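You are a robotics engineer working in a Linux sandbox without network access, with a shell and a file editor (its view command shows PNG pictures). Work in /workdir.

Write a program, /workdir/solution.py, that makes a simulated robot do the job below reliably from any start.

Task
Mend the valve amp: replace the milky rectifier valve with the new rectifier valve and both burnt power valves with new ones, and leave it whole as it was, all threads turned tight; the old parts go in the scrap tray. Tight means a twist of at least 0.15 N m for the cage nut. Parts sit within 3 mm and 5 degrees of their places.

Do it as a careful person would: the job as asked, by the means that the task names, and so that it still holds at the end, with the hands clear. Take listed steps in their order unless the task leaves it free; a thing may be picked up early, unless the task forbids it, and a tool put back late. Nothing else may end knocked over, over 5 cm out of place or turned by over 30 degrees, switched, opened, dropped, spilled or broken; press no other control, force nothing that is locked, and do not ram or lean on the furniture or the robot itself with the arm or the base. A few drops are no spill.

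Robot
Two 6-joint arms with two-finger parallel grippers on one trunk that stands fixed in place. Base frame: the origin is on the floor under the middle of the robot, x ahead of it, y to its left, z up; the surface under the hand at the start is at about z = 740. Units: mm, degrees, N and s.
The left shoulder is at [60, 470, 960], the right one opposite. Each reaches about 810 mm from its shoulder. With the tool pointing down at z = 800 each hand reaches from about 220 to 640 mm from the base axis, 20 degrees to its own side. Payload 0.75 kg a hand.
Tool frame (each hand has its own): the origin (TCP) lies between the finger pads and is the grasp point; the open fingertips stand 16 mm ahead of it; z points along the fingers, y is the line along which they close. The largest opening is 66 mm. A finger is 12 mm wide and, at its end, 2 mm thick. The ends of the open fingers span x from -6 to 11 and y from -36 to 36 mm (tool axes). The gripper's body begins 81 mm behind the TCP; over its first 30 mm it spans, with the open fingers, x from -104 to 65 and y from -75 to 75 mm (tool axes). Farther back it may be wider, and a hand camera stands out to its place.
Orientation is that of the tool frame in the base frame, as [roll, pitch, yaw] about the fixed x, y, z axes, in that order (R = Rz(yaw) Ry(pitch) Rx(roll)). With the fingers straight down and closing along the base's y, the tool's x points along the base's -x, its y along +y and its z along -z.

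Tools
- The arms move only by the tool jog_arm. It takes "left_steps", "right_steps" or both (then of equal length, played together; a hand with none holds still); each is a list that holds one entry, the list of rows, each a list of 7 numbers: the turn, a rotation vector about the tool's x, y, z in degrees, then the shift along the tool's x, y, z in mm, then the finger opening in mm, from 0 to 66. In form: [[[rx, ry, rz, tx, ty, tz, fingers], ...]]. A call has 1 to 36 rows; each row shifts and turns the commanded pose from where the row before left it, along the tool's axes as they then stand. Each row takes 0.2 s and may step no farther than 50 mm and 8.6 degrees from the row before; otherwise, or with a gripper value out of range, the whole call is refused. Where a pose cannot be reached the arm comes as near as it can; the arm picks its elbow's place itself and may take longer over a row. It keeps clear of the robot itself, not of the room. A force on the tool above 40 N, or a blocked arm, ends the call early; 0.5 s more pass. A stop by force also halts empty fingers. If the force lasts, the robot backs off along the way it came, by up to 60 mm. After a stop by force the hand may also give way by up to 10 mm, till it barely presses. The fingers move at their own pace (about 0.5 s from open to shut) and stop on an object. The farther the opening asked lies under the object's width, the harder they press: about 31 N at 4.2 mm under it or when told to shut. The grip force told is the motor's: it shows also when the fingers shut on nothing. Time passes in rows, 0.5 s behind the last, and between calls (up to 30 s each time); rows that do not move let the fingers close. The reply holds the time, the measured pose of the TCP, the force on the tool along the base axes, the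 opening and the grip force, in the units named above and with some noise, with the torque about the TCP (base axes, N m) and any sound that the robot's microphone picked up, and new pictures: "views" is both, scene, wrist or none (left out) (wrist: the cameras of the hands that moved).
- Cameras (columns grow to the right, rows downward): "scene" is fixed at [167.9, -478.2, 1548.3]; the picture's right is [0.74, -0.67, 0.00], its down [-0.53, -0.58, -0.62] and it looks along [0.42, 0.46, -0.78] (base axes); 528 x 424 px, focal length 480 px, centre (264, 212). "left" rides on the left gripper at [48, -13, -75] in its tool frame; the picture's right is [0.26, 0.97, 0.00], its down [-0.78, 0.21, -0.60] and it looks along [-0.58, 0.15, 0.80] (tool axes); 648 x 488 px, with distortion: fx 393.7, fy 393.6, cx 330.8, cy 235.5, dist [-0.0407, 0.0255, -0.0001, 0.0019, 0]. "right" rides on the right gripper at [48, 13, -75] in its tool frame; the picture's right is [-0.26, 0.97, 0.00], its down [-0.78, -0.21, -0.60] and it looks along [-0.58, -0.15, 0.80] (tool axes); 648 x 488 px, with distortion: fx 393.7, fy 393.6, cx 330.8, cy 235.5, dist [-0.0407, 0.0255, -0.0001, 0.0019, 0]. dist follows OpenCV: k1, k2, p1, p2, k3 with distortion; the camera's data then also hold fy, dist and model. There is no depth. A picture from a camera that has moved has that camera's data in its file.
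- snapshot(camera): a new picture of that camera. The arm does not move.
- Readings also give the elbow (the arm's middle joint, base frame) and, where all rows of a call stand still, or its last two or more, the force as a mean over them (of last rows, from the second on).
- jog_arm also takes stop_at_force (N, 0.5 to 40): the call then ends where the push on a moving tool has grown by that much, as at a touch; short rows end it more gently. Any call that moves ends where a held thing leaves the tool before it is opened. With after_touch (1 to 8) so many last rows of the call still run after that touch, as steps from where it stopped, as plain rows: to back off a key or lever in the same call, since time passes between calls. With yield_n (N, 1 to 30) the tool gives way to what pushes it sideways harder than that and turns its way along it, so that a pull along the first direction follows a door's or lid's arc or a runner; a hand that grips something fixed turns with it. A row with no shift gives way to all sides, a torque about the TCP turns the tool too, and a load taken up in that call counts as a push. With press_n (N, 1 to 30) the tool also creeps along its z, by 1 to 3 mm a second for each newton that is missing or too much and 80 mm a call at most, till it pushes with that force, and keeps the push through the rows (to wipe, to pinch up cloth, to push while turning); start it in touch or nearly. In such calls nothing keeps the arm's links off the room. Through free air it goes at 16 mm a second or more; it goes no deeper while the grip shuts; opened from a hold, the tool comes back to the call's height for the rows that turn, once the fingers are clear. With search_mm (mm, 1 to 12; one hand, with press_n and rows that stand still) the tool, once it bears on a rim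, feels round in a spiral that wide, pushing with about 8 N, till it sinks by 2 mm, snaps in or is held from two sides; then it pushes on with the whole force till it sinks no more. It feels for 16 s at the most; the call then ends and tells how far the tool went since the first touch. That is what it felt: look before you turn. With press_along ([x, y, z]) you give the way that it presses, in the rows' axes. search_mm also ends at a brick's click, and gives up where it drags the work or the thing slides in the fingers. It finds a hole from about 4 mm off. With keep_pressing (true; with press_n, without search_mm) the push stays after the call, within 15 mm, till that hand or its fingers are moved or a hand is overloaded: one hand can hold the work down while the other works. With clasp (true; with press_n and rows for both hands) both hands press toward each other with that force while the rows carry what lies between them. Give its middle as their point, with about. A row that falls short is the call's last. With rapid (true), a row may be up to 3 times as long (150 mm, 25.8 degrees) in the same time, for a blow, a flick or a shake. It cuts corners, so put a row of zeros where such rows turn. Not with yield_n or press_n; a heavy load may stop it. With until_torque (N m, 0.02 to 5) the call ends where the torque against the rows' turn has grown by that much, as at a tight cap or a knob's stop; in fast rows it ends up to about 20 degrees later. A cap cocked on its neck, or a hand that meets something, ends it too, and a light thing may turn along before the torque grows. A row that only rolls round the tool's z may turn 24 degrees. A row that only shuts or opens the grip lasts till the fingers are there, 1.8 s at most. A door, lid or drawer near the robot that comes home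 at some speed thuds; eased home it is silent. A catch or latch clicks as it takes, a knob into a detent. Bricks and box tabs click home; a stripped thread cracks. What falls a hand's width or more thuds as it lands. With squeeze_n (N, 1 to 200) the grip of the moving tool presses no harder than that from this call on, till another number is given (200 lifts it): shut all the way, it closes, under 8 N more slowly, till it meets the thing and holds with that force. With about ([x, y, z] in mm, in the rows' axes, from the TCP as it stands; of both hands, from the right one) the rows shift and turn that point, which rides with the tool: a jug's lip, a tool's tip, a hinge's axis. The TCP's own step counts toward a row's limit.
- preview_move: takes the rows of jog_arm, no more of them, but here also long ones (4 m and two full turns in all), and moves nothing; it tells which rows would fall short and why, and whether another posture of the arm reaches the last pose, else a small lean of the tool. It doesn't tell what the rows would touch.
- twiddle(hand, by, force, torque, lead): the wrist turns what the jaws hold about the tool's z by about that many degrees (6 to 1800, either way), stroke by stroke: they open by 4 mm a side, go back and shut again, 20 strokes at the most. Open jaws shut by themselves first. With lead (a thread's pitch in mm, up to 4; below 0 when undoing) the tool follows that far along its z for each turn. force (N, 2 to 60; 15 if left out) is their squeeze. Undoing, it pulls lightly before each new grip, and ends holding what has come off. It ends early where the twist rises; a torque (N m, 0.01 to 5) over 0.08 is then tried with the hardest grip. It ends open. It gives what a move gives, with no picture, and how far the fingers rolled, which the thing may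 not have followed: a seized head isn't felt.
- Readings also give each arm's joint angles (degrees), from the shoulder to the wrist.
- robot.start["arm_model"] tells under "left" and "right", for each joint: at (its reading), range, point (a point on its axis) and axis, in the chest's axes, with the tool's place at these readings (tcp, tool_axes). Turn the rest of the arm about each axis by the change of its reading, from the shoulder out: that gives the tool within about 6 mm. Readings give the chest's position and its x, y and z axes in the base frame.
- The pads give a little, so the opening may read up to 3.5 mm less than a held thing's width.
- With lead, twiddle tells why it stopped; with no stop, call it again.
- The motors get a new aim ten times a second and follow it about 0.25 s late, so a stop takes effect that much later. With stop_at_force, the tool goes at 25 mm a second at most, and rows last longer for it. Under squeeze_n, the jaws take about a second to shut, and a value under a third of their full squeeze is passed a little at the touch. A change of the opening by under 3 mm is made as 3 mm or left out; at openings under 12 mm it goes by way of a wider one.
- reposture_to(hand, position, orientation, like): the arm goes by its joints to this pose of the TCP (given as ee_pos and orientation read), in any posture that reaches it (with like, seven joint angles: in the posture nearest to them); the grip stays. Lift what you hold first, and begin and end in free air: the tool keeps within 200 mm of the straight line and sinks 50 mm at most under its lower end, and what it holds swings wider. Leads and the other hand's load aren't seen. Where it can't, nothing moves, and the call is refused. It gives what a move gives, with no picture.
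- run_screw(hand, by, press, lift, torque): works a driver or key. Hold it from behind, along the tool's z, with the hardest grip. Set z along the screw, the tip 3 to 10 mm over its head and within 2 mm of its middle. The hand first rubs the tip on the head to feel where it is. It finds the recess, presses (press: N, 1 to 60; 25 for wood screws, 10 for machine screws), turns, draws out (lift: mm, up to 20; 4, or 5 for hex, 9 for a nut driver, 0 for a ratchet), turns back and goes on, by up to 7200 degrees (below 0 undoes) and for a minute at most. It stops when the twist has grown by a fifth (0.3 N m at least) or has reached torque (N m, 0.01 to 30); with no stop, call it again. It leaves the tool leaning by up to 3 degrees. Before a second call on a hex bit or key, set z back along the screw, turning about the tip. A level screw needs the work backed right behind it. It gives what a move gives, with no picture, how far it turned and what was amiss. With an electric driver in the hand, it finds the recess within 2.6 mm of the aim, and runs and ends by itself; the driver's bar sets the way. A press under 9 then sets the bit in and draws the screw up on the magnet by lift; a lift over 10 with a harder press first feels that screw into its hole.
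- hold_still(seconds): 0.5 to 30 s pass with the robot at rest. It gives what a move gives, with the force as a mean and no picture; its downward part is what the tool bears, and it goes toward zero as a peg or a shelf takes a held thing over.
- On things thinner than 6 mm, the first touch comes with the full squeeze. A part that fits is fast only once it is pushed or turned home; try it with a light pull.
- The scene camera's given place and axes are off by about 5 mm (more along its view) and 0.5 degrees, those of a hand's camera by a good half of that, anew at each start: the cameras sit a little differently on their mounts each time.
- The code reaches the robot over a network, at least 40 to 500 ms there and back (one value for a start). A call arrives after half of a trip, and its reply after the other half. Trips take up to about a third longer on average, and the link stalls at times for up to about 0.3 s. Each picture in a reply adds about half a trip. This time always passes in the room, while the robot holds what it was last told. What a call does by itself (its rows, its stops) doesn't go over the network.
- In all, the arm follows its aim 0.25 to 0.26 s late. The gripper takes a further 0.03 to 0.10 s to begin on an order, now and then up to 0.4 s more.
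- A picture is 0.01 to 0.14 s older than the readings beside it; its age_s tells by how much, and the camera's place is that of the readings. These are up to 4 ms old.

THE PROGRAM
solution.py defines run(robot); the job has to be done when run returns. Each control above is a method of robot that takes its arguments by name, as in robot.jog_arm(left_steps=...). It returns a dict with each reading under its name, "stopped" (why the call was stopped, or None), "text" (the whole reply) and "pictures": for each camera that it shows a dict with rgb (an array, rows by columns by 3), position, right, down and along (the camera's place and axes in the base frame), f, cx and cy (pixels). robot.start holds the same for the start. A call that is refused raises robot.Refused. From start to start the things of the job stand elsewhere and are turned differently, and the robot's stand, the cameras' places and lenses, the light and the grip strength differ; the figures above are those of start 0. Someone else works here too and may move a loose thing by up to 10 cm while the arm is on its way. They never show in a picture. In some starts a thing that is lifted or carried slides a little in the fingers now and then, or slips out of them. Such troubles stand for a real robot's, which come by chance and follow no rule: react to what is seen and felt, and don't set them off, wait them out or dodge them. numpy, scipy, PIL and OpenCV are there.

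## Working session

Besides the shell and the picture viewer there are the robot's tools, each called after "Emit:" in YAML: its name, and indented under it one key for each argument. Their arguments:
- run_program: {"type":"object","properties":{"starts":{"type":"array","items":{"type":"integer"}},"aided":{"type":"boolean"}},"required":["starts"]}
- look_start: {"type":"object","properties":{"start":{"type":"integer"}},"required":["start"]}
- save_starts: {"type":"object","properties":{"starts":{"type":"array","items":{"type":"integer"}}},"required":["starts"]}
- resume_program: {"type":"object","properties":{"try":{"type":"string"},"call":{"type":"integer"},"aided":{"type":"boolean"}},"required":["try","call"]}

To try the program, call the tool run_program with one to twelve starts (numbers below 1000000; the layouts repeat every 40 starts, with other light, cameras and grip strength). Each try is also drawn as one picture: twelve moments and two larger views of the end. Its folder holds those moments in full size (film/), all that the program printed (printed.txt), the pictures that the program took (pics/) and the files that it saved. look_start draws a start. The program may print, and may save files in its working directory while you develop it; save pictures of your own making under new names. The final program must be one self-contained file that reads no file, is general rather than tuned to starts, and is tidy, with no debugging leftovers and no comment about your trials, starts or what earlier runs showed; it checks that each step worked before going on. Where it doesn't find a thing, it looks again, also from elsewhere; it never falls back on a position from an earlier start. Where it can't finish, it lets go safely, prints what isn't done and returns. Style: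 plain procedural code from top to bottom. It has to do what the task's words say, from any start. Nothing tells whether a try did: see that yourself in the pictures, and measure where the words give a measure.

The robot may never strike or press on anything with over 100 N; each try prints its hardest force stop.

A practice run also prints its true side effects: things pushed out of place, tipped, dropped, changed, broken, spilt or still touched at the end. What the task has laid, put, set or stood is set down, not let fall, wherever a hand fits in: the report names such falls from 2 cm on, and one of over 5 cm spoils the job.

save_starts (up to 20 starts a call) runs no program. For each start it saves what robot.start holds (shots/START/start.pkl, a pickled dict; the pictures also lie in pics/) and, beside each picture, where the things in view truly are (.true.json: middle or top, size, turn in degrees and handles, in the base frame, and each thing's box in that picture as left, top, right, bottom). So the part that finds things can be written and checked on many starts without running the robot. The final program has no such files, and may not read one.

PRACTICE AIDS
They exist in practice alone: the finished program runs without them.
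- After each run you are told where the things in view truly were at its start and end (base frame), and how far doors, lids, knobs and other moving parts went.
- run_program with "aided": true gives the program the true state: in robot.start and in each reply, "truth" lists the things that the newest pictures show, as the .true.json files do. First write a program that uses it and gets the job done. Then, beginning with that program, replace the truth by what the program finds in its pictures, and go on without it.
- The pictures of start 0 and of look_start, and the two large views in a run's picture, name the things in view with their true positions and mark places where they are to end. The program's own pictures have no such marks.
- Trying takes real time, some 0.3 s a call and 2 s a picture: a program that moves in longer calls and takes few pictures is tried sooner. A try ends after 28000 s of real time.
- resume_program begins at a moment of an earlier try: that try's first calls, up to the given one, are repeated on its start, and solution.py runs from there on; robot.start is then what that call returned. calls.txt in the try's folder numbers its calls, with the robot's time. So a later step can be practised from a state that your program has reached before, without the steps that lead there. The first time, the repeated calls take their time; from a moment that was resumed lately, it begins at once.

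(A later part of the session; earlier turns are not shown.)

```bash
cd /workdir && cat src/a_geom.py src/b_shapes.py
```

```text
import cv2
import numpy as np
from scipy.spatial import ConvexHull
from scipy.spatial.transform import Rotation

# ---------------------------------------------------------------- poses (4 x 4, mm and degrees)

inv = np.linalg.inv
norm = np.linalg.norm


def place(x=0.0, y=0.0, z=0.0):
    pose = np.eye(4)
    pose[:3, 3] = x, y, z
    return pose


def turn(x=0.0, y=0.0, z=0.0):
    """The pose of a rotation vector."""
    pose = np.eye(4)
    pose[:3, :3] = cv2.Rodrigues(np.radians([x, y, z], dtype=float))[0]
    return pose


def rotvec(matrix):
    return Rotation.from_matrix(matrix[:3, :3]).as_rotvec(degrees=True)


def shifted(pose, step):
    """The pose shifted and turned by six numbers in its own axes."""
    return pose @ place(*step[:3]) @ turn(*step[3:])


def carry(pose, points):
    return np.asarray(points, float) @ pose[:3, :3].T + pose[:3, 3]


def heading(pose):
    """The turn about the vertical, told by the y axis, which stays level in things that lie on their side."""
    return np.degrees(np.arctan2(-pose[0, 1], pose[1, 1]))


def lean(pose):
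    return np.degrees(np.arccos(np.clip(pose[2, 2], -1, 1)))


def upright(x, y, z, yaw=0.0):
    return place(x, y, z) @ turn(z=yaw)


def up(pose, height):
    return place(z=height) @ pose


def gap_between(one, two):
    """The second pose in the axes of the first: shift and rotation vector."""
    relative = inv(one) @ two
    return np.concatenate([relative[:3, 3], rotvec(relative)])


def hand_pose(x, y, z, way=0.0, tilt=0.0):
    """Fingers down, then tilted so that they point toward the compass direction `way`."""
    return upright(x, y, z, way) @ turn(y=180 - tilt)


# ---------------------------------------------------------------- shapes: things are sets of convex parts

def part(points, look=None, fallen=None, opaque=True, solid=True, plain=False, nearest=20.0):
    """A convex part. `look` tells how it differs from its surroundings in (light, red, yellow), and `fallen` tells
    that where it differs for a thing that isn't upright. (0, 0, 0) accepts any contrast; an empty look has no outline.
    A plain part is a background against which other things stand out. From under `nearest` mm, a part isn't looked for."""
    points = np.asarray(points, float)
    hull = ConvexHull(points)
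    planes = hull.equations
    one, corner = np.divmod(np.arange(hull.neighbors.size), 3)
    two = hull.neighbors.ravel()
    crease = (one < two) & (norm(planes[one] - planes[two], axis=1) > 1e-6)
    one, two, corner = one[crease], two[crease], corner[crease]
    ends = np.stack([hull.simplices[one, (corner + 1) % 3], hull.simplices[one, (corner + 2) % 3]], 1)
    return dict(points=points, ends=ends, one=planes[one], two=planes[two], planes=np.unique(planes.round(6), axis=0),
                looks=(look, look if fallen is None else fallen), opaque=opaque, solid=solid, plain=plain, nearest=nearest)


def box(xs, ys, zs, rounding=0.0):
    """The corner points of a box, which may have rounded edges."""
    signs = np.array([(i, j, k) for i in (-1, 1) for j in (-1, 1) for k in (-1, 1)])
    spans = np.array([xs, ys, zs], float)
    middle, half = spans.mean(1), np.ptp(spans, axis=1) / 2
    if not rounding:
        return middle + signs * half
    ways = np.array([(i, j, k) for i in (0, 1) for j in (0, 1) for k in (0, 1)][1:], float)
    ways /= norm(ways, axis=1)[:, None]
    return (middle + signs[:, None] * (half - rounding + rounding * ways)).reshape(-1, 3)


def turned(profile, x=0.0, y=0.0, sides=32):
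    """The points of an upright round body, from its (height, radius) pairs."""
    angles = np.arange(sides) * 2 * np.pi / sides
    return np.array([(x + r * np.cos(a), y + r * np.sin(a), z) for z, r in profile for a in angles])


def dome(top, radius, height):
    return [(top - height + height * np.sin(a), radius * np.cos(a)) for a in np.radians([0, 18, 36, 54, 72, 85])]



# ---------------------------------------------------------------- the things of the job and the hands

TABLE = 740.0
DECK = 54.0                       # the amp's top, over the table
SOCKETS = (57.0, 0.0, -57.0)      # along the amp, from its middle; the first takes the rectifier
SEATED = 56.0                     # a valve's foot in its socket, over the table
STUD = -124.0                     # along the amp; the cage's other tab sits on a pin opposite
SLOTS = (64.0, 0.0, -64.0)        # along the holder; the first holds the rectifier
RECTIFIER = dict(height=90.5, glass=16.1, base=17.4, mica=13.9)
POWER = dict(height=82.0, glass=14.2, base=15.8, mica=12.4)
KINDS = (RECTIFIER, POWER, POWER)

ANY, DARK, PALE, LIGHTER, DARKER = (0, 0, 0), (-1, -1, -1), (1, -2, 0), (1, 0, 0), (-1, 0, 0)
RED, BRASS, YELLOW, GREY = (0, 3, 0), (0, 0, 4), (0, -2, 3), (-0.5, -2, -3)


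def rod(low, high, radius, look=None, x=0.0, y=0.0, **more):
    return part(turned([(low, radius), (high, radius)], x, y), look, **more)


def disc(z, radius, look, x=0.0, y=0.0, **more):
    return rod(z - 0.1, z, radius, look, x, y, opaque=False, **more)


def amp_shape():
    """Origin on the table under the middle socket; x points away from the front panel."""
    parts = [part(box((-44, 135.3), (-150, 150), (8.3, DECK), 2), plain=True),
             part(np.concatenate([box((x, 135.3), (-150, 150), (z, DECK), 2) for x, z in ((-43, 8.3), (-44, 49))]), RED, opaque=False),
             part(box((-43.8, -43.7), (-148.6, 148.6), (9.6, 52.8)), (1, -2, 1), opaque=False),
             part(box((-66, -44), (-126, -110), (18, 34)), opaque=False),
             part(box((86.7, 116.9), (64.3, 137.7), (DECK, 120.1), 1), DARK),
             part(box((87, 117), (-138.2, -72.3), (DECK, 109.1), 1), DARK),
             part(box((74.6, 129.4), (72, 130), (55.2, 111.8), 5.8), DARK),
             part(box((74.6, 129.4), (-130.2, -80.7), (55.2, 100.6), 5.8), DARK),
             rod(DECK, 68, 3, y=-STUD), rod(DECK, 69.5, 2.8, (0, -2, 0), y=STUD)]
    for y, z, radius in ((32, 105, 15.1), (-8.2, 101, 12.1), (-44.4, 101, 12.1)):
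        parts += [rod(DECK, z, radius, None, 104.2, y), disc(z, radius, PALE, 104.2, y)]
    for y in (-40, 10, 60):
        parts.append(part(carry(place(0, y, 26.1) @ turn(y=-90), turned([(44, 10.6), (58, 8.5)])), (-1, 0, -1)))
    for y in SOCKETS:
        parts += [rod(DECK, 68.1, 16, PALE, y=y), disc(68.1, 4, DARKER, y=y)]
    return parts


def cage_shape():
    """Origin in the middle of its underside."""
    parts = [part(box((-28.5, 28.5), (-87.5, 87.5), (0, 99)), fallen=PALE), part(box((-6.7, 6.7), (-30, 30), (100, 120), 3), DARK),
             part(box((-29.1, 29.1), (-88.1, 88.1), (100.1, 100.2)), ANY, opaque=False)]
    for side in (-1, 1):
        parts += [part(box((-12, 12), (80 * side, 135 * side), (2.8, 2.9)), PALE), disc(2.9, 3.3, DARKER, y=side * STUD)]
    return parts


def nut_shape():
    """Origin in the middle of its underside."""
    faces = [disc(z + 0.05, radius - 0.2, ANY) for z, radius in ((0, 8), (6, 12), (18, 12))]
    return [rod(0, 6, 8, BRASS), rod(6, 18, 12, BRASS), disc(0.05, 3.1, DARKER), disc(18.05, 3.1, ANY, fallen=DARKER), *faces]


def valve_shape(kind, new):
    """Origin at the foot of its spigot."""
    height, glass, base, mica = kind.values()
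    cap = dome(height, glass, 11)
    bulb = turned([(28, glass)] + cap)
    parts = [rod(0, 12, 4, solid=False), rod(12, 33, base, ANY if kind is RECTIFIER else DARK, fallen=ANY)]
    if not new:
        return parts + [part(bulb, PALE) if kind is RECTIFIER else part(bulb, DARK, ANY)]
    return parts + [part(bulb, opaque=False), part(turned(cap), ANY, ()), rod(39.7, 40.2, mica, LIGHTER, fallen=ANY),
                    rod(height - 19, height - 18.5, mica, fallen=ANY), rod(40.4, height - 19, 7.3, DARKER, fallen=()),
                    rod(30, height - 8, 9, fallen=GREY, opaque=False, nearest=280)]


def holder_shape():
    return [part(box((-93.8, 93.8), (-27.8, 27.8), (0, 16.2)), ANY, plain=True)]


def tray_shape():
    corners = [turned([(0, 11.7), (28.5, 11.7)], x, y, 16) for x in (-63.4, 63.4) for y in (-63.4, 63.4)]
    walls = [part(carry(turn(z=yaw), box((71, 75), (-75, 75), (0, 28.5))), opaque=False) for yaw in (0, 90, 180, 270)]
    return [part(np.concatenate(corners), YELLOW, opaque=False, solid=False), part(box((-72, 72), (-72, 72), (0, 4)), plain=True), *walls]


def stand_shape():
    return [part(box((-200, 170), (-600, 600), (TABLE, 835)), opaque=False)]


def hand_shape(gap, look=None):
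    """In the tool's axes; only the fingers' ends can have a look."""
    parts = [part(box((-35, 17), (-75, 75), (-105, -81))), part(box((-35, 25), (-25, 25), (-220, -105))),
             part(box((-104, -50), (-22, 22), (-140, -92))), part(box((42, 66), (-26, 26), (-120, -68)), opaque=False)]
    for side in (-1, 1):
        def piece(*levels):
            return [(x, side * (gap / 2 + y), z) for z, xs, ys in levels for x in xs for y in ys]
        waist = (-30.65, (-17.4, 18.6), (4.3, 20.9))
        parts += [part(piece((16.3, (-1.2, 8.8), (0, 1.75)), waist), look),
                  part(piece((-30, *waist[1:]), (-47, (-28, 28), (5.5, 26)), (-81, (-20, 20), (6, 26))))]
    return parts
```

```bash
cd /workdir && cat src/c_vision.py
```

```text
# ---------------------------------------------------------------- fitting shapes to pictures

ON_TABLE = (5, 5, 0, 0, 0, 3)                 # doubts about a pose, along and about its axes
FALLEN = (4, 4, 4, 5, 5, 5)
IN_HAND = (1.5, 0.6, 1.5, 0.7, 2.5, 0.7)
IN_PLACE = (0.5, 0.5, 0.5, 0.2, 0.2, 0.1)


def body(pose, parts=(), parent=None, spread=(0,) * 6, **more):
    """Something whose pose can be fitted; with a parent, the pose is relative to that body. `spread` is
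    the doubt about it along and about its own axes or, if it is held, those of the hand."""
    return dict(pose=pose.copy(), parts=parts, parent=parent, spread=np.array(spread, float), held=False,
                step=np.zeros(6), doubt=np.zeros((6, 6)), match=0.0, seen=0, **more)


def own_pose(thing):
    step = shifted(np.eye(4), thing["step"])
    return step @ thing["pose"] if thing["held"] else thing["pose"] @ step


def world_pose(thing):
    pose = own_pose(thing)
    return pose if thing["parent"] is None else world_pose(thing["parent"]) @ pose


def camera_pose(picture):
    u, _, v = np.linalg.svd(np.column_stack([picture["right"], picture["down"], picture["along"]]))
    pose = place(*picture["position"])
    pose[:3, :3] = u @ v
    return pose


def project(picture, points):
    """Pixels of points given in the camera's axes."""
    depth = np.maximum(points[..., 2], 1.0)
    x, y = np.clip(points[..., 0] / depth, -3, 3), np.clip(points[..., 1] / depth, -3, 3)
    k1, k2, p1, p2, _ = picture.get("dist", np.zeros(5))
    r2 = x * x + y * y
    k = 1 + k1 * r2 + k2 * r2 * r2
    u = x * k + 2 * p1 * x * y + p2 * (r2 + 2 * x * x)
    v = y * k + p1 * (r2 + 2 * y * y) + 2 * p2 * x * y
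    return np.stack([picture["f"] * u + picture["cx"] - 0.5,
                     picture.get("fy", picture["f"]) * v + picture["cy"] - 0.5], -1)


def shades(picture):
    """Per pixel: lightness, redness and yellowness, then the plain colours."""
    if "shades" not in picture:
        colour = cv2.GaussianBlur(picture["rgb"].astype(np.float32), (0, 0), 0.7)
        r, g, b = np.moveaxis(colour, 2, 0)
        total = r + g + b + 40
        picture["shades"] = np.dstack([np.log(total), (r - 2 * g + b) / total, (g - b) / total]), colour
    return picture["shades"]


def hidden(shape, eye, points, margin):
    """Which of the points a convex part, grown by the margin, hides from the eye."""
    planes = shape["planes"]
    start = planes[:, :3] @ eye + planes[:, 3] - margin
    slope = (points - eye) @ planes[:, :3].T
    cross = -start / np.where(np.abs(slope) < 1e-9, 1e-9, slope)
    enter = np.where(slope < -1e-9, cross, 0).max(1)
    leave = np.where(slope < -1e-9, 1, cross).min(1)
    return enter < np.minimum(leave, 1)


def outline(shape, look, parts, eye, spacing):
    """Points on a part's outline as seen from the eye, `spacing` radians apart, each with the way inward and
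    its look. In front of another part of the same look, it has no outline."""
    facing = [planes[:, :3] @ eye + planes[:, 3] > 0 for planes in (shape["one"], shape["two"])]
    a, b = shape["points"][shape["ends"][facing[0] != facing[1]].T]
    pieces = np.ceil(norm(b - a, axis=1) / 0.5).astype(int)
    edge = np.repeat(np.arange(len(a)), pieces)
    share = (np.arange(len(edge)) - np.repeat(np.cumsum(pieces) - pieces, pieces) + 0.5) / pieces[edge]
    points = a[edge] + share[:, None] * (b - a)[edge]
    inward = np.cross(points - eye, (b - a)[edge])
    angle = norm(inward, axis=1) / pieces[edge] / norm(points - eye, axis=1) ** 2
    inward *= (np.sign(inward @ (shape["points"].mean(0) - eye)) / (norm(inward, axis=1) + 1e-9))[:, None]
    pick = np.diff(np.floor(np.cumsum(angle) / spacing + 0.5), prepend=0) > 0
    points, inward = points[pick], inward[pick]
    for other in parts:
        if look == other["looks"][0] != ANY and other is not shape:
            pick = ~hidden(other, eye, 2 * (points - 0.5 * inward) - eye, 0)
            points, inward = points[pick], inward[pick]
    return points, inward, np.tile(np.float32(look), (len(points), 1))


def shows(shape, eye):
    """Whether a part is well away from the eye and, if it is flat, isn't seen edge-on."""
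    offset = eye - shape["points"].mean(0)
    return norm(offset) > shape["nearest"] and (np.abs(offset[np.ptp(shape["points"], axis=0) < 0.3]) > 0.08 * norm(offset)).all()


def usable(picture, pixels, border=0):
    """Which of these pixels lie in the picture, off its border and off what was masked in it."""
    height, width = picture["rgb"].shape[:2]
    u, v = np.moveaxis(np.rint(pixels).astype(int), -1, 0)
    inside = (u >= border) & (u < width - border) & (v >= border) & (v < height - border)
    return inside & (picture["mask"][v * inside, u * inside] == 0) if "mask" in picture else inside


def mask(picture, camera, things):
    """Masks the known things in a picture, all but their plain parts."""
    picture["mask"] = np.zeros(picture["rgb"].shape[:2], np.uint8)
    for thing in things:
        for shape in thing["parts"]:
            ahead = carry(inv(world_pose(camera)) @ world_pose(thing), shape["points"])
            if shape["opaque"] and not shape["plain"] and ahead[:, 2].min() > 15:
                cv2.fillConvexPoly(picture["mask"], cv2.convexHull(np.int32(project(picture, ahead))), 1)
    picture["mask"] = cv2.dilate(picture["mask"], np.ones((9, 9)))


def outlines(picture, camera, things, spacing=5.0):
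    """For each thing, the points of its outline that the picture should show."""
    poses = [inv(world_pose(camera)) @ world_pose(thing) for thing in things]
    eyes = [inv(pose)[:3, 3] for pose in poses]
    found = []
    for thing, pose, eye in zip(things, poses, eyes):
        looks = [shape["looks"][int(lean(world_pose(thing)) > 45)] for shape in thing["parts"]]
        rims = [outline(shape, look, thing["parts"], eye, spacing / picture["f"])
                for shape, look in zip(thing["parts"], looks) if look and shows(shape, eye)]
        if not rims:
            continue
        points, inward, looks = (np.concatenate(column) for column in zip(*rims))
        ahead = carry(pose, points)
        pixels = project(picture, ahead)
        keep = np.flatnonzero((ahead[:, 2] > 15) & usable(picture, pixels, 5))
        for other, other_pose, other_eye in zip(things, poses, eyes):
            there = carry(inv(other_pose), ahead)
            for shape in other["parts"]:
                if shape["opaque"] and len(keep):
                    keep = keep[~hidden(shape, other_eye, there[keep], -0.3 if other is thing else 0.5)]
        if len(keep):
            normals = project(picture, carry(pose, points[keep] + 0.1 * inward[keep])) - pixels[keep]
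            found.append(dict(picture=picture, camera=camera, thing=thing, points=points[keep], looks=looks[keep],
                              normals=normals / (norm(normals, axis=1)[:, None] + 1e-12)))
    return found


def rim_pixels(rim):
    return project(rim["picture"], carry(inv(world_pose(rim["camera"])) @ world_pose(rim["thing"]), rim["points"]))


def contrast(looks, slopes):
    """How strongly a change of shades, going inward, fits a look: about 1 for a faint edge."""
    signed = np.einsum("...k,...k", looks, slopes)
    return np.where(looks.any(-1), signed, norm(slopes * (1, 2, 2), axis=-1)) / 0.05


def find_edges(rim, reach):
    """Looks across the outline for the edge that fits best; notes where it lies and how clear it is."""
    pixels, normals = rim_pixels(rim), rim["normals"]
    steps = np.arange(-reach - 3, reach + 4)
    line = pixels[:, None] + steps[:, None] * normals[:, None]
    along = normals[:, None, ::-1] * (1, -1)
    slopes = []
    for image in shades(rim["picture"]):
        profile = sum(cv2.remap(image, (line + k * along).astype(np.float32), None, cv2.INTER_LINEAR,
                                borderMode=cv2.BORDER_REPLICATE) for k in (-1.2, 0, 1.2)) / 3
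        slopes.append((profile[:, 2:] - profile[:, :-2]) / 2)
    steps = steps[1:-1]
    strength = contrast(rim["looks"][:, None], slopes[0])
    peak = (strength >= np.roll(strength, 1, 1)) & (strength >= np.roll(strength, -1, 1)) & (np.abs(steps) <= reach)
    merit = np.sqrt(np.clip(strength, 0, 6)) * peak * np.exp(-(steps / reach) ** 2)
    rows, best = np.arange(len(pixels)), merit.argmax(1).clip(2, len(steps) - 3)
    clear = (strength * peak)[rows, best]
    sharp = norm(slopes[1], axis=2)
    best += np.stack([sharp[rows, best + k] for k in (-1, 0, 1)]).argmax(0) - 1
    before, here, after = (sharp[rows, best + k] for k in (-1, 0, 1))
    offset = steps[best] + np.clip((before - after) / np.minimum(2 * (before - 2 * here + after), -1e-6), -0.6, 0.6)
    rim["edges"] = pixels + offset[:, None] * normals
    rim["clear"] = np.clip(clear * 2 - 1, 0, 1)


def misfit(rim):
    return ((rim_pixels(rim) - rim["edges"]) * rim["normals"]).sum(1)


def moving_parts(views):
    """The (body, axis) pairs that a fit may change."""
    bodies = {}
    for _, camera, things in views:
        for thing in (camera, *things):
            while thing is not None:
                bodies[id(thing)], thing = thing, thing["parent"]
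    return [(thing, axis) for thing in bodies.values() for axis in np.flatnonzero(thing["spread"])]


def slopes_of(measure, free):
    """A measure, and its change per unit of doubt in each free axis."""
    value, columns = measure(), []
    for thing, axis in free:
        thing["step"][axis] += 0.01
        columns.append((measure() - value) * thing["spread"][axis] / 0.01)
        thing["step"][axis] -= 0.01
    return value, np.stack(columns, -1)


def refine(views, reaches=(10, 6, 4, 3, 2), spacing=5.0):
    """Moves the bodies of the (picture, camera, things) views till their outlines lie on edges.
    Each thing is told which share of its outline matches; the number of matching points is returned."""
    free = moving_parts(views)
    rims = []
    for reach in reaches:
        rims = [rim for view in views for rim in outlines(*view, spacing)]
        if not rims:
            break
        for rim in rims:
            find_edges(rim, reach)
        clear = np.concatenate([rim["clear"] for rim in rims])
        if free:
            error, slopes = slopes_of(lambda: np.concatenate([misfit(rim) for rim in rims]), free)
            known = np.array([thing["step"][axis] / thing["spread"][axis] for thing, axis in free])
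            change = np.zeros(len(free))
            for scale in reach * np.array([0.6, 0.4, 0.3, 0.25, 0.25]):
                weights = clear / (1 + ((error + slopes @ change) / scale) ** 2) ** 2 / (1 + scale) ** 2
                doubt = inv(slopes.T * weights @ slopes + np.eye(len(free)))
                change = -doubt @ (slopes.T @ (weights * error) + known)
            for (thing, axis), amount, row in zip(free, change, doubt):
                thing["step"][axis] += amount * thing["spread"][axis]
                own = [other is thing for other, _ in free]
                thing["doubt"][axis, thing["spread"] > 0] = row[own] * thing["spread"][axis] * thing["spread"][thing["spread"] > 0]
    total = 0.0
    for thing in {id(thing): thing for view in views for thing in view[2]}.values():
        hits = [rim["clear"] * (np.abs(misfit(rim)) < 1.2) for rim in rims if rim["thing"] is thing]
        hits = np.concatenate(hits) if hits else np.zeros(0)
        thing["seen"], thing["match"] = len(hits), hits.sum() / max(len(hits), 1)
        total += hits.sum()
    return total


def share_matched(things, caution=6):
    """The share of their outlines that matches; a short outline counts for less."""
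    return sum(thing["match"] * thing["seen"] for thing in things) / (sum(thing["seen"] for thing in things) + caution)


def gradients(picture, blur):
    key = "gradients", blur
    if key not in picture:
        image = cv2.GaussianBlur(shades(picture)[0], (0, 0), blur)
        picture[key] = np.stack(np.gradient(image, axis=(1, 0)), 2) * blur
    return picture[key]


def agreement(rim, blur, pixels):
    """For each set of pixels for an outline, how well it lies on fitting edges of the blurred picture."""
    picture, normals, looks = rim["picture"], np.float32(rim["normals"]), rim["looks"]
    inside = usable(picture, pixels)
    u, v = np.moveaxis(np.rint(pixels).astype(int), -1, 0) * inside
    change = gradients(picture, blur)[v, u]
    across = change[..., 0, :] * normals[..., :1] + change[..., 1, :] * normals[..., 1:]
    along = change[..., 0, :] * normals[..., 1:] - change[..., 1, :] * normals[..., :1]
    strength = contrast(looks, across) - 0.5 * np.abs(contrast(looks, along))
    return (inside * np.tanh(np.maximum(strength, 0) / 2)).sum(-1)


def search(views, tries=5):
    """Like refine, but from farther off: scatters guesses over the bodies' doubt and refines the best."""
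    free = moving_parts(views)
    rims = [rim for view in views for rim in outlines(*view, 11.0)]
    if not rims:
        return refine(views)
    motions = [slopes_of(lambda: rim_pixels(rim), free) for rim in rims]
    dice = np.random.default_rng(0)
    start = np.array([thing["step"][axis] / thing["spread"][axis] for thing, axis in free])
    guesses = dice.normal(size=(5000, len(free))) - start
    for blur, kept, jitter in ((6, 150, 0.3), (6, 100, 0.15), (3, 60, 0.08), (3, 40, 0)):
        merit = -0.5 * ((guesses + start) ** 2).sum(1)
        for rim, (pixels, slopes) in zip(rims, motions):
            merit += np.concatenate([agreement(rim, blur, pixels + np.einsum("ijk,gk->gij", slopes, some))
                                     for some in np.array_split(guesses, 10)])
        guesses = guesses[np.argsort(-merit)[:kept]]
        if jitter:
            guesses = np.concatenate([guesses, (guesses + jitter * dice.normal(size=(15, *guesses.shape))).reshape(-1, len(free))])
    slopes = np.concatenate([slopes.reshape(-1, len(free)) for _, slopes in motions])
    chosen = [np.zeros(len(free))]
    for guess in guesses:
        if len(chosen) <= tries and all(np.abs(slopes @ (guess - other)).mean() > 3 for other in chosen):
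            chosen.append(guess)
    results = []
    for guess in chosen:
        for (thing, axis), amount in zip(free, guess + start):
            thing["step"][axis] = amount * thing["spread"][axis]
        merit = refine(views, (10, 5, 3), 8.0)
        steps = np.array([thing["step"][axis] / thing["spread"][axis] for thing, axis in free])
        results.append((merit - 0.5 * steps @ steps, steps))
    for (thing, axis), amount in zip(free, max(results, key=lambda result: result[0])[1]):
        thing["step"][axis] = amount * thing["spread"][axis]
    return refine(views, (4, 3, 2))


def floor_map(things):
    """The height of the table and of all that stands on it, for squares of 2 mm around the robot."""
    floor = np.full((1000, 1000), TABLE, np.float32)
    solids = [carry(world_pose(thing), shape["points"]) for thing in things for shape in thing["parts"] if shape["solid"]]
    for points in sorted(solids, key=lambda points: points[:, 2].max()):
        cv2.fillConvexPoly(floor, cv2.convexHull(np.int32(points[:, :2] / 2 + 500)), points[:, 2].max())
    return floor


def resting(floor, thing, stance, spots):
    """Where a thing in this stance rests at these spots: on the level that bears the half of it."""
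    ends = np.concatenate([shape["points"][shape["ends"]] for shape in thing["parts"] if shape["solid"]])
    points = carry(stance, np.concatenate([ends[:, 0] + share * (ends[:, 1] - ends[:, 0]) for share in (0, 0.33, 0.67)]))
    under = np.unique(np.rint(points[:, :2] / 8), axis=0) * 8
    x, y = np.int32((spots[:, None, :2] + under) / 2 + 500).clip(0, 999).T
    return np.column_stack([spots[:, :2], np.sort(floor[y, x], axis=0)[len(under) // 2] - points[:, 2].min()])


def edge_maps(picture, look, width):
    """For each of 16 directions: how clearly an edge of this look, however faint, crosses a window around each pixel."""
    key = "edges", tuple(look), width
    if key not in picture:
        right, down = np.moveaxis(gradients(picture, 1.0), 2, 0)
        maps = picture[key] = np.zeros((16, *right.shape[:2]), np.int8)
        for way, angle in enumerate(np.arange(16, dtype=np.float32) * np.pi / 8):
            across = contrast(look, right * np.cos(angle) + down * np.sin(angle))
            along = contrast(look, right * np.sin(angle) - down * np.cos(angle))
            clear = np.tanh(np.maximum(across - 1.5 * np.abs(along) - 0.1, 0) / 0.5) * (picture.get("mask", 0) == 0)
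            maps[way] = cv2.blur(cv2.dilate(np.uint8(100 * clear), np.ones((width, width))), (3, 3))
        maps -= np.int8(0.7 * maps.mean(0) + 10)
    return picture[key]


def likeness(picture, camera, things, shifts, width):
    """How well the outline of these things lies on the picture's edges, for each of these shifts."""
    to_camera, merits = inv(world_pose(camera)), np.zeros(len(shifts))
    for rim in outlines(dict(f=picture["f"], cx=1250, cy=1250, rgb=np.empty((2500, 2500, 0))), camera, things, width):
        points = carry(world_pose(rim["thing"]), rim["points"]) + shifts[:, None]
        pixels = project(picture, np.float32(carry(to_camera, points)))
        inside = usable(picture, pixels)
        u, v = np.moveaxis(np.rint(pixels).astype(int), -1, 0) * inside
        ways = np.rint(np.arctan2(*rim["normals"].T[::-1]) * 8 / np.pi).astype(int) % 16
        for look in np.unique(rim["looks"], axis=0):
            own = (rim["looks"] == look).all(1)
            merits += (edge_maps(picture, look, width)[ways[own], v[:, own], u[:, own]] * inside[:, own]).sum(1, float)
    return merits


def doubt_about(thing):
    """The doubt about a loose thing: less if it stands upright on the table."""
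    return ON_TABLE if abs(thing["pose"][2, 3] - TABLE) + lean(thing["pose"]) < 0.1 else FALLEN


def hunt(views, thing, stances, centre, reach, pitch, floor=None, guesses=()):
    """Tries a thing in these stances at all places within reach of a centre, at its height or else on a floor.
    The likeliest poses and the guessed ones are fitted in full, and the best of those is kept."""
    side = np.arange(-reach, reach + 1, pitch)
    offsets = np.stack([*np.meshgrid(side, side), np.zeros((len(side), len(side)))], -1).reshape(-1, 3)
    spots, tiles = centre + offsets, np.rint(offsets / max(reach + 1, 60)) @ (1, 10, 0)
    places = np.array([spots if floor is None else resting(floor, thing, stance, spots) for stance in stances])
    bodies = views[0][2] + [camera for _, camera, _ in views]
    group = [other for other in bodies if thing is other or thing is other["parent"]]
    merits = np.zeros(places.shape[:2])
    for tile in np.unique(tiles):
        for row, stance, near in zip(merits, stances, places[:, tiles == tile]):
            thing["pose"], thing["step"] = place(*near.mean(0)) @ stance, np.zeros(6)
            for picture, camera, _ in views:
                row[tiles == tile] += likeness(picture, camera, group, near - near.mean(0), pitch // 2 * 2 + 3)
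    poses, results = list(guesses), []
    for _ in range(6):
        k, n = np.unravel_index(merits.argmax(), merits.shape)
        alike = [norm(rotvec(inv(stances[k]) @ stance)) < 25 for stance in stances]
        merits[np.ix_(alike, norm(spots - spots[n], axis=1) < 4 * pitch)] = -np.inf
        poses.append(place(*places[k, n]) @ stances[k])
    for pose in poses:
        thing["pose"] = pose
        thing["spread"] = np.array(doubt_about(thing), float)
        for other in bodies:
            other["step"] = np.zeros(6)
        search(views, 3)
        results.append((share_matched(group, 25), [dict(other) for other in bodies]))
    for other, state in zip(bodies, max(results, key=lambda result: result[0])[1]):
        other.update(state)
    refine(views, (3, 2))
```

```bash
cd /workdir && cat src/d_arm.py
```

```text
# ---------------------------------------------------------------- the arms: geometry, true poses, moves

UPPER_ARM, FOREARM, WRIST = np.hypot(300, 60), 300.0, 200.0
LIMITS = np.array([[-170, -100, 22, -170, 8, -170], [170, 68, 170, 170, 120, 170]])
FRICTION = np.array([0.15, 1.1, 0.3, 0.05, 0.15, 0.1])       # degrees by which a joint trails its aim
STIFFNESS = np.array([2.75, 4.5, 6.3, 1.0, 2.6, 1.0])        # N m for each degree
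WARP_DOUBT = np.array([3.5] * 6 + [12, 12, 4] + [1.2] * 3 + [0.3] * 3)
PADS = (3.5, 0, 8)                                           # the point of the tool at which things are gripped


class Trouble(Exception):
    """A step didn't work."""


def forward(arm, joints):
    """The tool's pose as it is read at these six joint angles."""
    waist, shoulder, elbow, twist, pitch, roll = joints
    return (upright(60, 470 * arm["side"], 960, waist) @ turn(y=shoulder) @ place(60, 0, 300) @ turn(y=elbow)
            @ upright(0, 0, FOREARM, twist) @ turn(y=pitch) @ upright(0, 0, WRIST, roll))


def backward(arm, pose):
    """The joint angles at which the tool reads this pose."""
    x, y, z = pose[:3, 3] - WRIST * pose[:3, 2] - (60, 470 * arm["side"], 960)
    span = min(norm((x, y, z)), UPPER_ARM + FOREARM - 1e-6)
    waist, slope = np.degrees([np.arctan2(y, x), np.arctan2(np.hypot(x, y), z)])
    upper, lower = (np.degrees(np.arccos((a * a + span * span - b * b) / (2 * a * span)))
                    for a, b in ((UPPER_ARM, FOREARM), (FOREARM, UPPER_ARM)))
    shoulder = slope - upper - np.degrees(np.arctan2(60, 300))
    wrist = inv(turn(z=waist) @ turn(y=slope + lower)) @ pose
    return np.array([waist, shoulder, slope + lower - shoulder,
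                     *Rotation.from_matrix(wrist[:3, :3]).as_euler("ZYZ", degrees=True)])


def true_pose(arm, joints, warp=None):
    """Where the tool truly is. The warp holds six joint offsets, a shift of the arm and a local rest."""
    warp = arm["warp"] if warp is None else warp
    return shifted(place(*warp[6:9]) @ forward(arm, joints + warp[:6]), warp[9:])


def joints_for(arm, pose):
    warp = arm["warp"]
    return backward(arm, place(*-warp[6:9]) @ pose @ inv(shifted(np.eye(4), warp[9:]))) - warp[:6]


def ease(arm, *poses):
    """How many degrees the joints stay from their limits at these poses."""
    joints = np.array([joints_for(arm, pose) for pose in poses])
    return min((joints - LIMITS[0]).min(), (LIMITS[1] - joints).min())


def slopes_by(function, values):
    here = function(values)
    return np.array([gap_between(here, function(values + 0.01 * axis)) / 0.01 for axis in np.eye(len(values))]).T


def new_arm(robot, name):
    arm = dict(robot=robot, name=name, side=1 if name == "left" else -1, grip=66.0, gap=None, load=None, heard="",
               hand=body(np.eye(4)), warp=np.zeros(15), doubt=np.diag(WARP_DOUBT ** 2), learned=None,
               lag=np.stack([np.zeros(6), FRICTION], 1), lag_doubt=np.zeros((6, 2, 2)))
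    arm["lag_doubt"][:, 0, 0], arm["lag_doubt"][:, 1, 1] = 0.3, (0.3 * FRICTION) ** 2
    note(arm, robot.start)
    arm["aim"] = forward(arm, arm["joints"])
    arm["told_mount"] = inv(arm["aim"]) @ camera_pose(robot.start["pictures"][name])
    arm["camera"] = body(arm["told_mount"], parent=arm["hand"])
    return arm


def set_joints(arm, read_pose):
    arm["joints"] = backward(arm, read_pose)
    arm["hand"]["pose"], arm["hand"]["step"] = true_pose(arm, arm["joints"]), np.zeros(6)


def note(arm, reply):
    """Takes the arm's readings from a reply."""
    name = arm["name"]
    pose = place(*reply[name + "_ee_pos"])
    pose[:3, :3] = Rotation.from_euler("xyz", reply[name + "_orientation"], degrees=True).as_matrix()
    set_joints(arm, pose)
    if arm["gap"] != reply[name + "_finger_gap"]:
        arm["gap"] = reply[name + "_finger_gap"]
        arm["hand"]["parts"] = hand_shape(arm["gap"])
    arm["force"] = np.array(reply.get(name + "_mean force", reply[name + "_wrist_force"]))
    arm["heard"] += str(reply.get("heard", ""))


def where(arm):
    return world_pose(arm["hand"])


def play(arm, steps, rest=2, **options):
    """Plays (aimed joint angles, finger opening) steps. Tells whether they ended at a torque that was asked for."""
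    rows, aim = [], arm["aim"]
    for joints, grip in steps:
        goal = forward(arm, joints)
        step = gap_between(aim, goal)
        most = 23.0 if norm(step[:5]) < 1e-6 else 8.4
        for left in range(int(max(norm(step[:3]) / 48, norm(step[3:]) / most)) + 1, 0, -1):
            step = gap_between(aim, goal) / left
            aim = shifted(aim, step)
            rows.append(([*step[3:], *step[:3], grip], aim))
    rows += [([0, 0, 0, 0, 0, 0, rows[-1][0][6]], aim)] * rest
    for first in range(0, len(rows), 36):
        chunk = rows[first:first + 36]
        order = {arm["name"] + "_steps": [[[float(value) for value in row] for row, _ in chunk]]}
        reply = arm["robot"].jog_arm(**order, views="none", **options)
        note(arm, reply)
        arm["aim"], arm["grip"] = chunk[-1][1], chunk[-1][0][6]
        if reply["stopped"] or "out of reach" in reply["text"]:
            arm["aim"] = forward(arm, arm["joints"])
            arm["lag_doubt"][:, 0, 0] += 0.3
            if "torque grew" in str(reply["stopped"]):
                return True
            raise Trouble(f"the {arm['name']} arm was stopped: {reply['stopped'] or 'out of reach'}")
    if arm["load"] is not None and arm["gap"] < 5:
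        raise Trouble(f"the {arm['load']['name']} slipped out")
    return False


def aim_for(arm, joints, way=0.0):
    """What to aim at for the soft joints to end at these angles, each coming the given way."""
    return joints + arm["lag"][:, 0] + arm["lag"][:, 1] * way


def learn_lag(arm, aim, way, moved):
    """Updates each joint's sag and friction from how far it trails its aim after a free move."""
    for joint in np.flatnonzero(way):
        doubt, slope = arm["lag_doubt"][joint], np.array([1, way[joint]])
        doubt[0, 0] += 0.004 + 0.003 * min(abs(moved[joint]), 30)
        gain = doubt @ slope / (slope @ doubt @ slope + 0.03)
        arm["lag"][joint] += gain * (aim[joint] - arm["joints"][joint] - slope @ arm["lag"][joint])
        doubt -= np.outer(gain, slope @ doubt)


def straight(arm, start, poses, pace):
    """The joint angles that take the true tool in straight lines through the poses, `pace` mm apart."""
    path = []
    for goal in poses:
        shift, spin = goal[:3, 3] - start[:3, 3], rotvec(inv(start) @ goal)
        count = int(max(norm(shift) / pace, norm(spin) / min(pace, 7.0))) + 1
        path += [joints_for(arm, place(*share * shift) @ start @ turn(*share * spin))
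                 for share in np.arange(1, count + 1) / count]
        start = goal
    return path


def lead(arm, path):
    """The steps that lead the joints along a path, ahead of their friction, and the way each goes at last."""
    steps, before, way = [], arm["joints"], np.zeros(6)
    for joints in path:
        if (joints < LIMITS[0]).any() or (joints > LIMITS[1]).any():
            raise Trouble(f"the {arm['name']} arm can't reach its place")
        moves = np.abs(joints - before) > 0.04
        way, before = np.where(moves, np.sign(joints - before), way), np.where(moves, joints, before)
        steps.append((aim_for(arm, joints, way), arm["grip"]))
    return steps, way


def follow(arm, path):
    """Follows a path, and leaves the joints resting in the middle of their friction. Tells whether the hand is free."""
    (steps, way), before = lead(arm, path), arm["joints"]
    play(arm, steps + steps[-1:] * 3 + [(aim_for(arm, path[-1]), arm["grip"])], rest=1)
    if norm(gap_between(true_pose(arm, path[-1]), where(arm))[:3]) > 25:
        raise Trouble(f"the {arm['name']} arm met something on its way")
    free = arm["force"][2] < 5.5 and norm(arm["force"]) < 14
    if free:
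        learn_lag(arm, steps[-1][0], way, arm["joints"] - before)
    return free


def miss_of(arm, pose, point=PADS):
    """How far a point of the tool is off its place at this pose, in base axes."""
    return carry(where(arm), point) - carry(pose, point)


def move(arm, *poses, pace=20.0, within=np.inf, point=PADS):
    """Moves in straight lines, and corrects till a point of the tool is within so much of its goal
    (twice that in height) or the hand touches something."""
    for _ in range(6):
        free, poses = follow(arm, straight(arm, where(arm), poses, pace)), poses[-1:]
        askew = norm(gap_between(poses[0], where(arm))[3:])
        if not free or max(norm(miss_of(arm, poses[0], point) * (1, 1, 0.5)), askew) < within:
            break


def set_grip(arm, opening):
    aim = aim_for(arm, arm["joints"])
    play(arm, [(aim, arm["grip"]), (aim, opening)])


def push(arm, poses, force, point=PADS):
    """Leads the tool along poses at which something holds it back, so that it bears on that with an upward force."""
    path = [joints_for(arm, pose) for pose in poses]
    slopes = slopes_by(lambda joints: true_pose(arm, joints) @ place(*point), path[0])[:3]
    give = np.degrees(slopes.T @ poses[0][2, :3] * force) / 1000 / STIFFNESS
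    aims = [aim_for(arm, joints + give, np.clip((joints + give - before) / 0.2, -1, 1))
            for before, joints in zip([arm["joints"]] + path, path)]
    ramp = list(np.linspace(backward(arm, arm["aim"]), aims[0], 5)[1:])
    play(arm, [(aim, arm["grip"]) for aim in ramp + aims[1:]], rest=3)


def pull(arm, height, most):
    """Draws straight up, harder and harder. Tells whether the hand rose by this height under `most` newtons."""
    start, force, rise = where(arm), 3.0, 0.0
    while -arm["force"][2] < most and force < 2 * most + 10:
        force += 3
        push(arm, [up(start, rise)], force)
        risen = where(arm)[2, 3] - start[2, 3]
        if risen > height:
            return True
        force, rise = force - min(max(risen - rise, 0), 3), max(risen, rise)
    return False


def lower(arm, pose, most=15.0):
    """Lowers the hand toward and past the pose at which it should touch down, till it does."""
    for depth in np.arange(0, most + 1, 3.0):
        goal = up(pose, -depth)
        play(arm, lead(arm, straight(arm, where(arm), [goal], 5.0))[0], rest=3)
        if where(arm)[2, 3] > goal[2, 3] + 2 and arm["force"][2] > 2.5:
            return
    raise Trouble(f"the {arm['name']} hand found nothing to set its load on")


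def surface(parts):
    """Points spread over convex parts."""
    points = []
    for shape in parts:
        corners = shape["points"][::len(shape["points"]) // 17 * 2 + 1]
        one, two = np.triu_indices(len(corners), 1)
        points += [corners] + [corners[one] + share * (corners[two] - corners[one]) for share in (0.2, 0.4, 0.6, 0.8)]
    return np.concatenate(points)


def clearance(cell, arm, poses, gap=None, but=()):
    """For each pose, how far the hand and its load, or else the empty hand with this opening, would stay from
    the table and all else that is known, up to 30 mm."""
    load = arm["load"] if gap is None else None
    points = surface(hand_shape(arm["gap"] if gap is None else gap))
    if load is not None:
        points = np.concatenate([points, carry(load["pose"], surface(load["parts"]))])
    points = np.stack([carry(pose, points) for pose in poses])
    distances = np.minimum(points[..., 2] - TABLE, 30.0)
    for thing in cell["things"]:
        if not among(thing, (arm["hand"], load, *but)):
            there = carry(inv(world_pose(thing)), points)
            for shape in filter(lambda shape: shape["solid"], thing["parts"]):
                near = ((there > shape["points"].min(0) - 30) & (there < shape["points"].max(0) + 30)).all(-1)
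                planes = shape["planes"]
                distances[near] = np.minimum(distances[near], (there[near] @ planes[:, :3].T + planes[:, 3]).max(1))
    return distances.min(1)


def among(thing, things):
    return any(thing is other for other in things)


def travel(cell, arm, goal):
    """Goes to a pose by the lowest way that is clear: up, over by the joints, and down."""
    start, best = where(arm), (-np.inf, None)
    room = min(18.0, *clearance(cell, arm, [start, goal]) - 2)
    top, rises = max(start[2, 3], goal[2, 3]), (0, 30, 60, 100, 150, 210)
    heights = [(top + one, top + two) for one in rises for two in rises]
    for one, two in [(start[2, 3], goal[2, 3])] + sorted(heights, key=lambda pair: (max(pair), -min(pair))):
        ends = up(start, one - start[2, 3]), up(goal, two - goal[2, 3])
        one, two = (joints_for(arm, pose).clip(*LIMITS) for pose in ends)
        over = list(np.linspace(one, two, int(np.abs((two - one) * (1.5, 1.5, 1.2, 1, 1, 1)).max() / 6) + 2))
        path = np.clip(straight(arm, start, ends[:1], 30) + over + straight(arm, ends[1], [goal], 30), *LIMITS)
        checks = [true_pose(arm, joints) for a, b in zip(path, path[1:]) for joints in (a, (a + b) / 2)]
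        best = max(best, (clearance(cell, arm, checks).min(), path), key=lambda way: way[0])
        if best[0] > room:
            break
    if best[0] < min(room, 8.0):
        raise Trouble(f"the {arm['name']} arm finds no clear way")
    follow(arm, best[1])
```

```bash
cd /workdir && cat src/e_look.py src/g_run.py
```

```text
# ---------------------------------------------------------------- looking: what is where, and where the hands truly are

def warp_slopes(arm):
    return slopes_by(lambda warp: true_pose(arm, arm["joints"], warp), arm["warp"])


def facing(arm, target, way, tilt, distance):
    """The hand's pose at which its camera sees the target between the fingertips, from this far."""
    pose, eye = hand_pose(0, 0, 0, way, tilt), arm["told_mount"][:3, 3]
    sight = ((0, 0, 10) - eye) / norm((0, 0, 10) - eye)
    return place(*target - carry(pose, eye + distance * sight)) @ pose


def photograph(arm):
    """Takes a picture with a hand's camera and frees the hand for a fit by the doubt about its pose."""
    picture = arm["picture"] = arm["robot"].snapshot(camera=arm["name"])["pictures"][arm["name"]]
    away = 1e3 if arm["learned"] is None else norm(gap_between(arm["learned"], where(arm)) * (1, 1, 1, 3, 3, 3))
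    keep = np.where(np.arange(15) < 9, 1, 0.9 * np.exp(-away / 150))
    arm["warp"] *= keep
    arm["doubt"] = np.outer(keep, keep) * arm["doubt"] + np.diag((1 - keep ** 2) * WARP_DOUBT ** 2)
    set_joints(arm, camera_pose(picture) @ inv(arm["told_mount"]))
    slopes = warp_slopes(arm)
    arm["hand"]["spread"] = 1.2 * np.sqrt(np.diag(slopes @ arm["doubt"] @ slopes.T))
    return picture


def learn_warp(arm):
    """Changes the warp so that it gives the hand's fitted pose."""
    seen = where(arm)
    for _ in range(3):
        slopes = warp_slopes(arm)
        link = arm["doubt"] @ slopes.T
        arm["warp"] += link @ inv(slopes @ link) @ gap_between(true_pose(arm, arm["joints"]), seen)
    noise = 9 * arm["hand"]["doubt"] + np.diag([0.04] * 3 + [0.005] * 3)
    arm["doubt"] -= link @ inv(slopes @ link + noise) @ link.T
    arm["hand"]["pose"], arm["hand"]["step"], arm["learned"] = seen, np.zeros(6), seen


def fix(thing, keep=True):
    """Ends a thing's fit: it stays as fitted, or else as it was."""
    if keep:
        thing["pose"] = own_pose(thing)
    thing["step"], thing["spread"] = np.zeros(6), np.zeros(6)


def attach(thing, parent, held=False):
    pose = world_pose(thing)
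    thing.update(pose=pose if parent is None else inv(world_pose(parent)) @ pose, parent=parent, held=held)


def root_of(thing):
    return thing if thing["parent"] is None else root_of(thing["parent"])


def matches(cell, thing, share=0.5):
    """Whether a thing, with what stands on it, fitted the last pictures."""
    return share_matched([other for other in cell["things"] if thing is other or thing is other["parent"]]) > share


def look(cell, arms, loose=()):
    """Fits the hands and the loose (thing, spread) pairs to new pictures of these hands' cameras.
    Tells whether the hands and the first loose thing fit; a poor fit changes nothing."""
    roots = [cell["amp"], cell["left"]["hand"], cell["right"]["hand"]] + [root_of(thing) for thing, _ in loose]
    things = [thing for thing in cell["things"] if among(root_of(thing), roots)]
    views = [(photograph(arm), arm["camera"], things) for arm in arms]
    for thing, spread in loose:
        thing["spread"] = np.array(spread, float)

    def fits(share):
        return share_matched(things) > share and all(matches(cell, thing) for thing, _ in loose[:1])

    search(views)
    for unsure in (things, [thing for thing, _ in loose]):
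        if unsure and not fits(0.62):
            for thing in unsure:
                thing["spread"] *= 2.5
            search(views)
    good = fits(0.5)
    for thing, _ in loose:
        fix(thing, good and matches(cell, thing))
    for arm in arms:
        if good:
            learn_warp(arm)
        fix(arm["hand"], False)
    return good


def calibrate_camera(arm):
    """Finds how the camera truly sits, from the fingers in its pictures at several openings."""
    robot, name = arm["robot"], arm["name"]
    shots = [(robot.start["pictures"][name], robot.start[name + "_finger_gap"])]
    for opening in (20, 42, 66):
        set_grip(arm, opening)
        shots.append((robot.snapshot(camera=name)["pictures"][name], arm["gap"]))
    arm["told_mount"] = inv(forward(arm, arm["joints"])) @ camera_pose(shots[-1][0])
    camera = body(arm["told_mount"], spread=[2.6] * 3 + [0.3] * 3)
    fingers = [body(np.eye(4), hand_shape(gap, (-1, 0, -2))) for _, gap in shots]
    search([(picture, camera, [pair]) for (picture, _), pair in zip(shots, fingers)], 8)
    arm["camera"]["pose"] = own_pose(camera)
    return share_matched(fingers) > 0.65


def find_amp(cell, arm):
    """Seeks the amp with a hand's camera. Gives the hand's pose in the amp's axes, and the amp's pose."""
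    for y, way in ((0, 30), (-90, 25), (90, 30), (0, 45)):
        travel(cell, arm, facing(arm, (520, y, TABLE + 40), -way * arm["side"], 8, 450))
        if not calibrate_camera(arm):
            continue
        picture = photograph(arm)
        amp = body(np.eye(4), amp_shape())
        cage = body(place(z=DECK), cage_shape(), amp)
        arm["hand"]["spread"] = np.array([6, 6, 6, 3, 3, 1.0])
        stances = [turn(z=yaw) for yaw in range(-30, 31, 4)]
        hunt([(picture, arm["camera"], [arm["hand"], amp, cage])], amp, stances, (520, 0, TABLE), 170, 10)
        hand = inv(own_pose(amp)) @ where(arm)
        fix(arm["hand"], False)
        if amp["seen"] > 100 and min(share_matched([amp]), share_matched([cage])) > 0.5 and share_matched([amp, cage]) > 0.65:
            return hand, own_pose(amp)
    raise Trouble("the amp wasn't found")


def bearing(arm, point):
    """The compass direction from an arm's shoulder to a point."""
    return np.degrees(np.arctan2(point[1] - 470 * arm["side"], point[0] - 60))


def other_arm(cell, arm):
    return cell["right" if arm is cell["left"] else "left"]


def park(cell, arm):
    pose = hand_pose(320, 300 * arm["side"], 1020, -30 * arm["side"], 10)
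    if norm(miss_of(arm, pose)) > 40:
        travel(cell, arm, pose)


def peer(cell, arm, target, distance, aside=0):
    """Brings a hand's camera to see a point from this far. Tells whether it can."""
    for tilt in (0, 15, -15, 30):
        pose = facing(arm, target, bearing(arm, target) + aside, tilt, distance)
        if ease(arm, pose) > 3 and clearance(cell, arm, [pose])[0] > 20:
            travel(cell, arm, pose)
            return True
    return False


def corners_of(thing):
    return np.concatenate([shape["points"] for shape in thing["parts"] if shape["solid"]])


def middle_of(thing):
    return (corners_of(thing).min(0) + corners_of(thing).max(0)) / 2


def all_but(cell, thing):
    """All that is known, but for the hands, a thing and what stands on it."""
    roots = thing, cell["left"]["hand"], cell["right"]["hand"]
    return [other for other in cell["things"] if not among(root_of(other), roots)]


def survey_view(cell, arm, thing):
    """A new view in which to hunt for a thing; whatever else is known can only hide it there."""
    look(cell, [arm])
    group = [other for other in cell["things"] if root_of(other) is thing]
    others = [body(world_pose(other), [dict(shape, looks=(None, None)) for shape in other["parts"]])
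              for other in cell["things"] if not among(other, group)]
    camera = body(world_pose(arm["camera"]), spread=(1.5, 1.5, 1.5, 0, 0, 0))
    if "kind" in thing:
        mask(arm["picture"], camera, others)
    return arm["picture"], camera, group + others


def settle(cell, thing):
    """Notes that a loose thing is in its seat, or rests flat on what is under it, if it was seen nearly so."""
    pose, middle, seat = thing["pose"], middle_of(thing), thing["seat"]
    if seat and norm((pose - world_pose(seat))[:2, 3]) < 8 and lean(pose) < 10:
        return attach(thing, seat["parent"])
    floor = floor_map(all_but(cell, thing))
    for tilt in thing["tilts"]:
        stance = turn(z=heading(pose)) @ turn(y=tilt) @ place(*-middle)
        flat = place(*resting(floor, thing, stance, carry(pose, [middle]))[0]) @ stance
        if norm(gap_between(flat, pose)) < 13:
            thing["pose"] = flat


def lose(cell, thing):
    """Notes that a thing has to be found, somewhere around where it was."""
    pose = world_pose(thing)
    thing.update(pose=upright(*pose[:2, 3], TABLE, heading(pose)), parent=None, held=False)
    cell["lost"] = thing


def seek(cell, views, thing, centre, reach, pitch):
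    """Hunts for a thing in its seat and in all the ways that it can rest around a point. Tells whether it may be there."""
    stances = [turn(z=heading(cell["amp"]["pose"]) + yaw) @ turn(y=tilt) @ place(*-middle_of(thing))
               for tilt in thing["tilts"] for yaw in ([0] if thing["round"] and tilt % 180 == 0 else thing["yaws"])]
    guesses = [world_pose(each) for each in (thing, thing["seat"]) if each]
    hunt(views, thing, stances, centre, reach, pitch, floor_map(all_but(cell, thing)), guesses)
    fix(thing)
    return matches(cell, thing, 0.4)


def confirm(cell, arm, thing, view):
    """Takes a closer look, from another side, at where a view shows a lost thing. Tells whether it is there."""
    target, size = carry(thing["pose"], middle_of(thing)), np.ptp(corners_of(thing), axis=0).max()
    if not any(peer(cell, arm, target, size + far, aside * arm["side"]) for aside in (-25, 25, 0) for far in (150, 230)):
        return False
    seek(cell, [survey_view(cell, arm, thing), view], thing, target, 15, 3)
    return look(cell, [arm], [(thing, doubt_about(thing))])


def find(cell, thing):
    """Seeks a thing ever farther around where it was, with one hand's camera and then the other's."""
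    lose(cell, thing)
    last, views = thing["pose"], []
    for arm in thing["arm"], other_arm(cell, thing["arm"]):
        park(cell, other_arm(cell, arm))
        for x, y, aside in ((0, 0, 0), (0, 0, -50), (0, 0, 50), (-150, 0, 0), (0, 150, 0), (0, -150, 0),
                            (-150, 150, 0), (-150, -150, 0), (120, 0, 0)):
            target, thing["pose"] = carry(last, (0, 0, 30)) + (x, y, 0), last
            if peer(cell, arm, target, 380, aside):
                views = [survey_view(cell, arm, thing)] + views[:2]
                if seek(cell, views, thing, target, 140, 5) and confirm(cell, arm, thing, views[0]):
                    cell["lost"] = None
                    return settle(cell, thing)
    raise Trouble(f"the {thing['name']} wasn't found")


def sight(cell, arm, thing):
    """Looks at a thing from nearby; it has to be about where it was."""
    root = root_of(thing)
    loose = [(root, doubt_about(root))] * (root is not cell["amp"]) + [(thing, IN_PLACE)] * (root is not thing)
    seen = look(cell, [arm], loose)
    if not (seen and matches(cell, thing)):
        lose(cell, thing if seen else loose[0][0])
        raise Trouble(f"the {thing['name']} isn't where it was")


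# ---------------------------------------------------------------- the job as a whole

def recover(cell):
    """After trouble: frees the hands from the work, and finds what is lost."""
    for arm in cell["left"], cell["right"]:
        note(arm, arm["robot"].hold_still(seconds=0.5))
        load = arm["load"]
        if load is not None and arm["gap"] > 5:
            pull(arm, 20, 12)
        elif arm["gap"] < 60 or where(arm)[2, 3] < TABLE + 220:
            if load is not None:
                lose(cell, load)
            release(arm)
    if cell["lost"] is not None:
        find(cell, cell["lost"])


def attempt(robot, cell, step, *arguments):
    """Does a step, beginning it anew after trouble. Tells whether it worked."""
    for count in range(7):
        try:
            if count:
                recover(cell)
            step(cell, *arguments)
            return True
        except (Trouble, robot.Refused) as trouble:
            print(f"Trouble: {trouble}.")
    return False


def withdraw(cell, arm):
    """Sets down what a hand still holds, and takes the hand away from the work."""
    cell["lost"] = None
    if arm["load"] is not None:
        put_down(cell, arm)
    park(cell, arm)


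def run(robot):
    left, right = new_arm(robot, "left"), new_arm(robot, "right")
    cell = dict(left=left, right=right, lost=None, things=[left["hand"], right["hand"], body(np.eye(4), stand_shape())])
    for number, (_, *step) in enumerate(STEPS):
        if not attempt(robot, cell, *step):
            print("Not done:", "; ".join(text for text, *_ in STEPS[number:]) + ".")
            break
    else:
        print("The amp is mended.")
    for arm in sorted((left, right), key=lambda arm: arm["load"] is not None):
        attempt(robot, cell, withdraw, arm)
```

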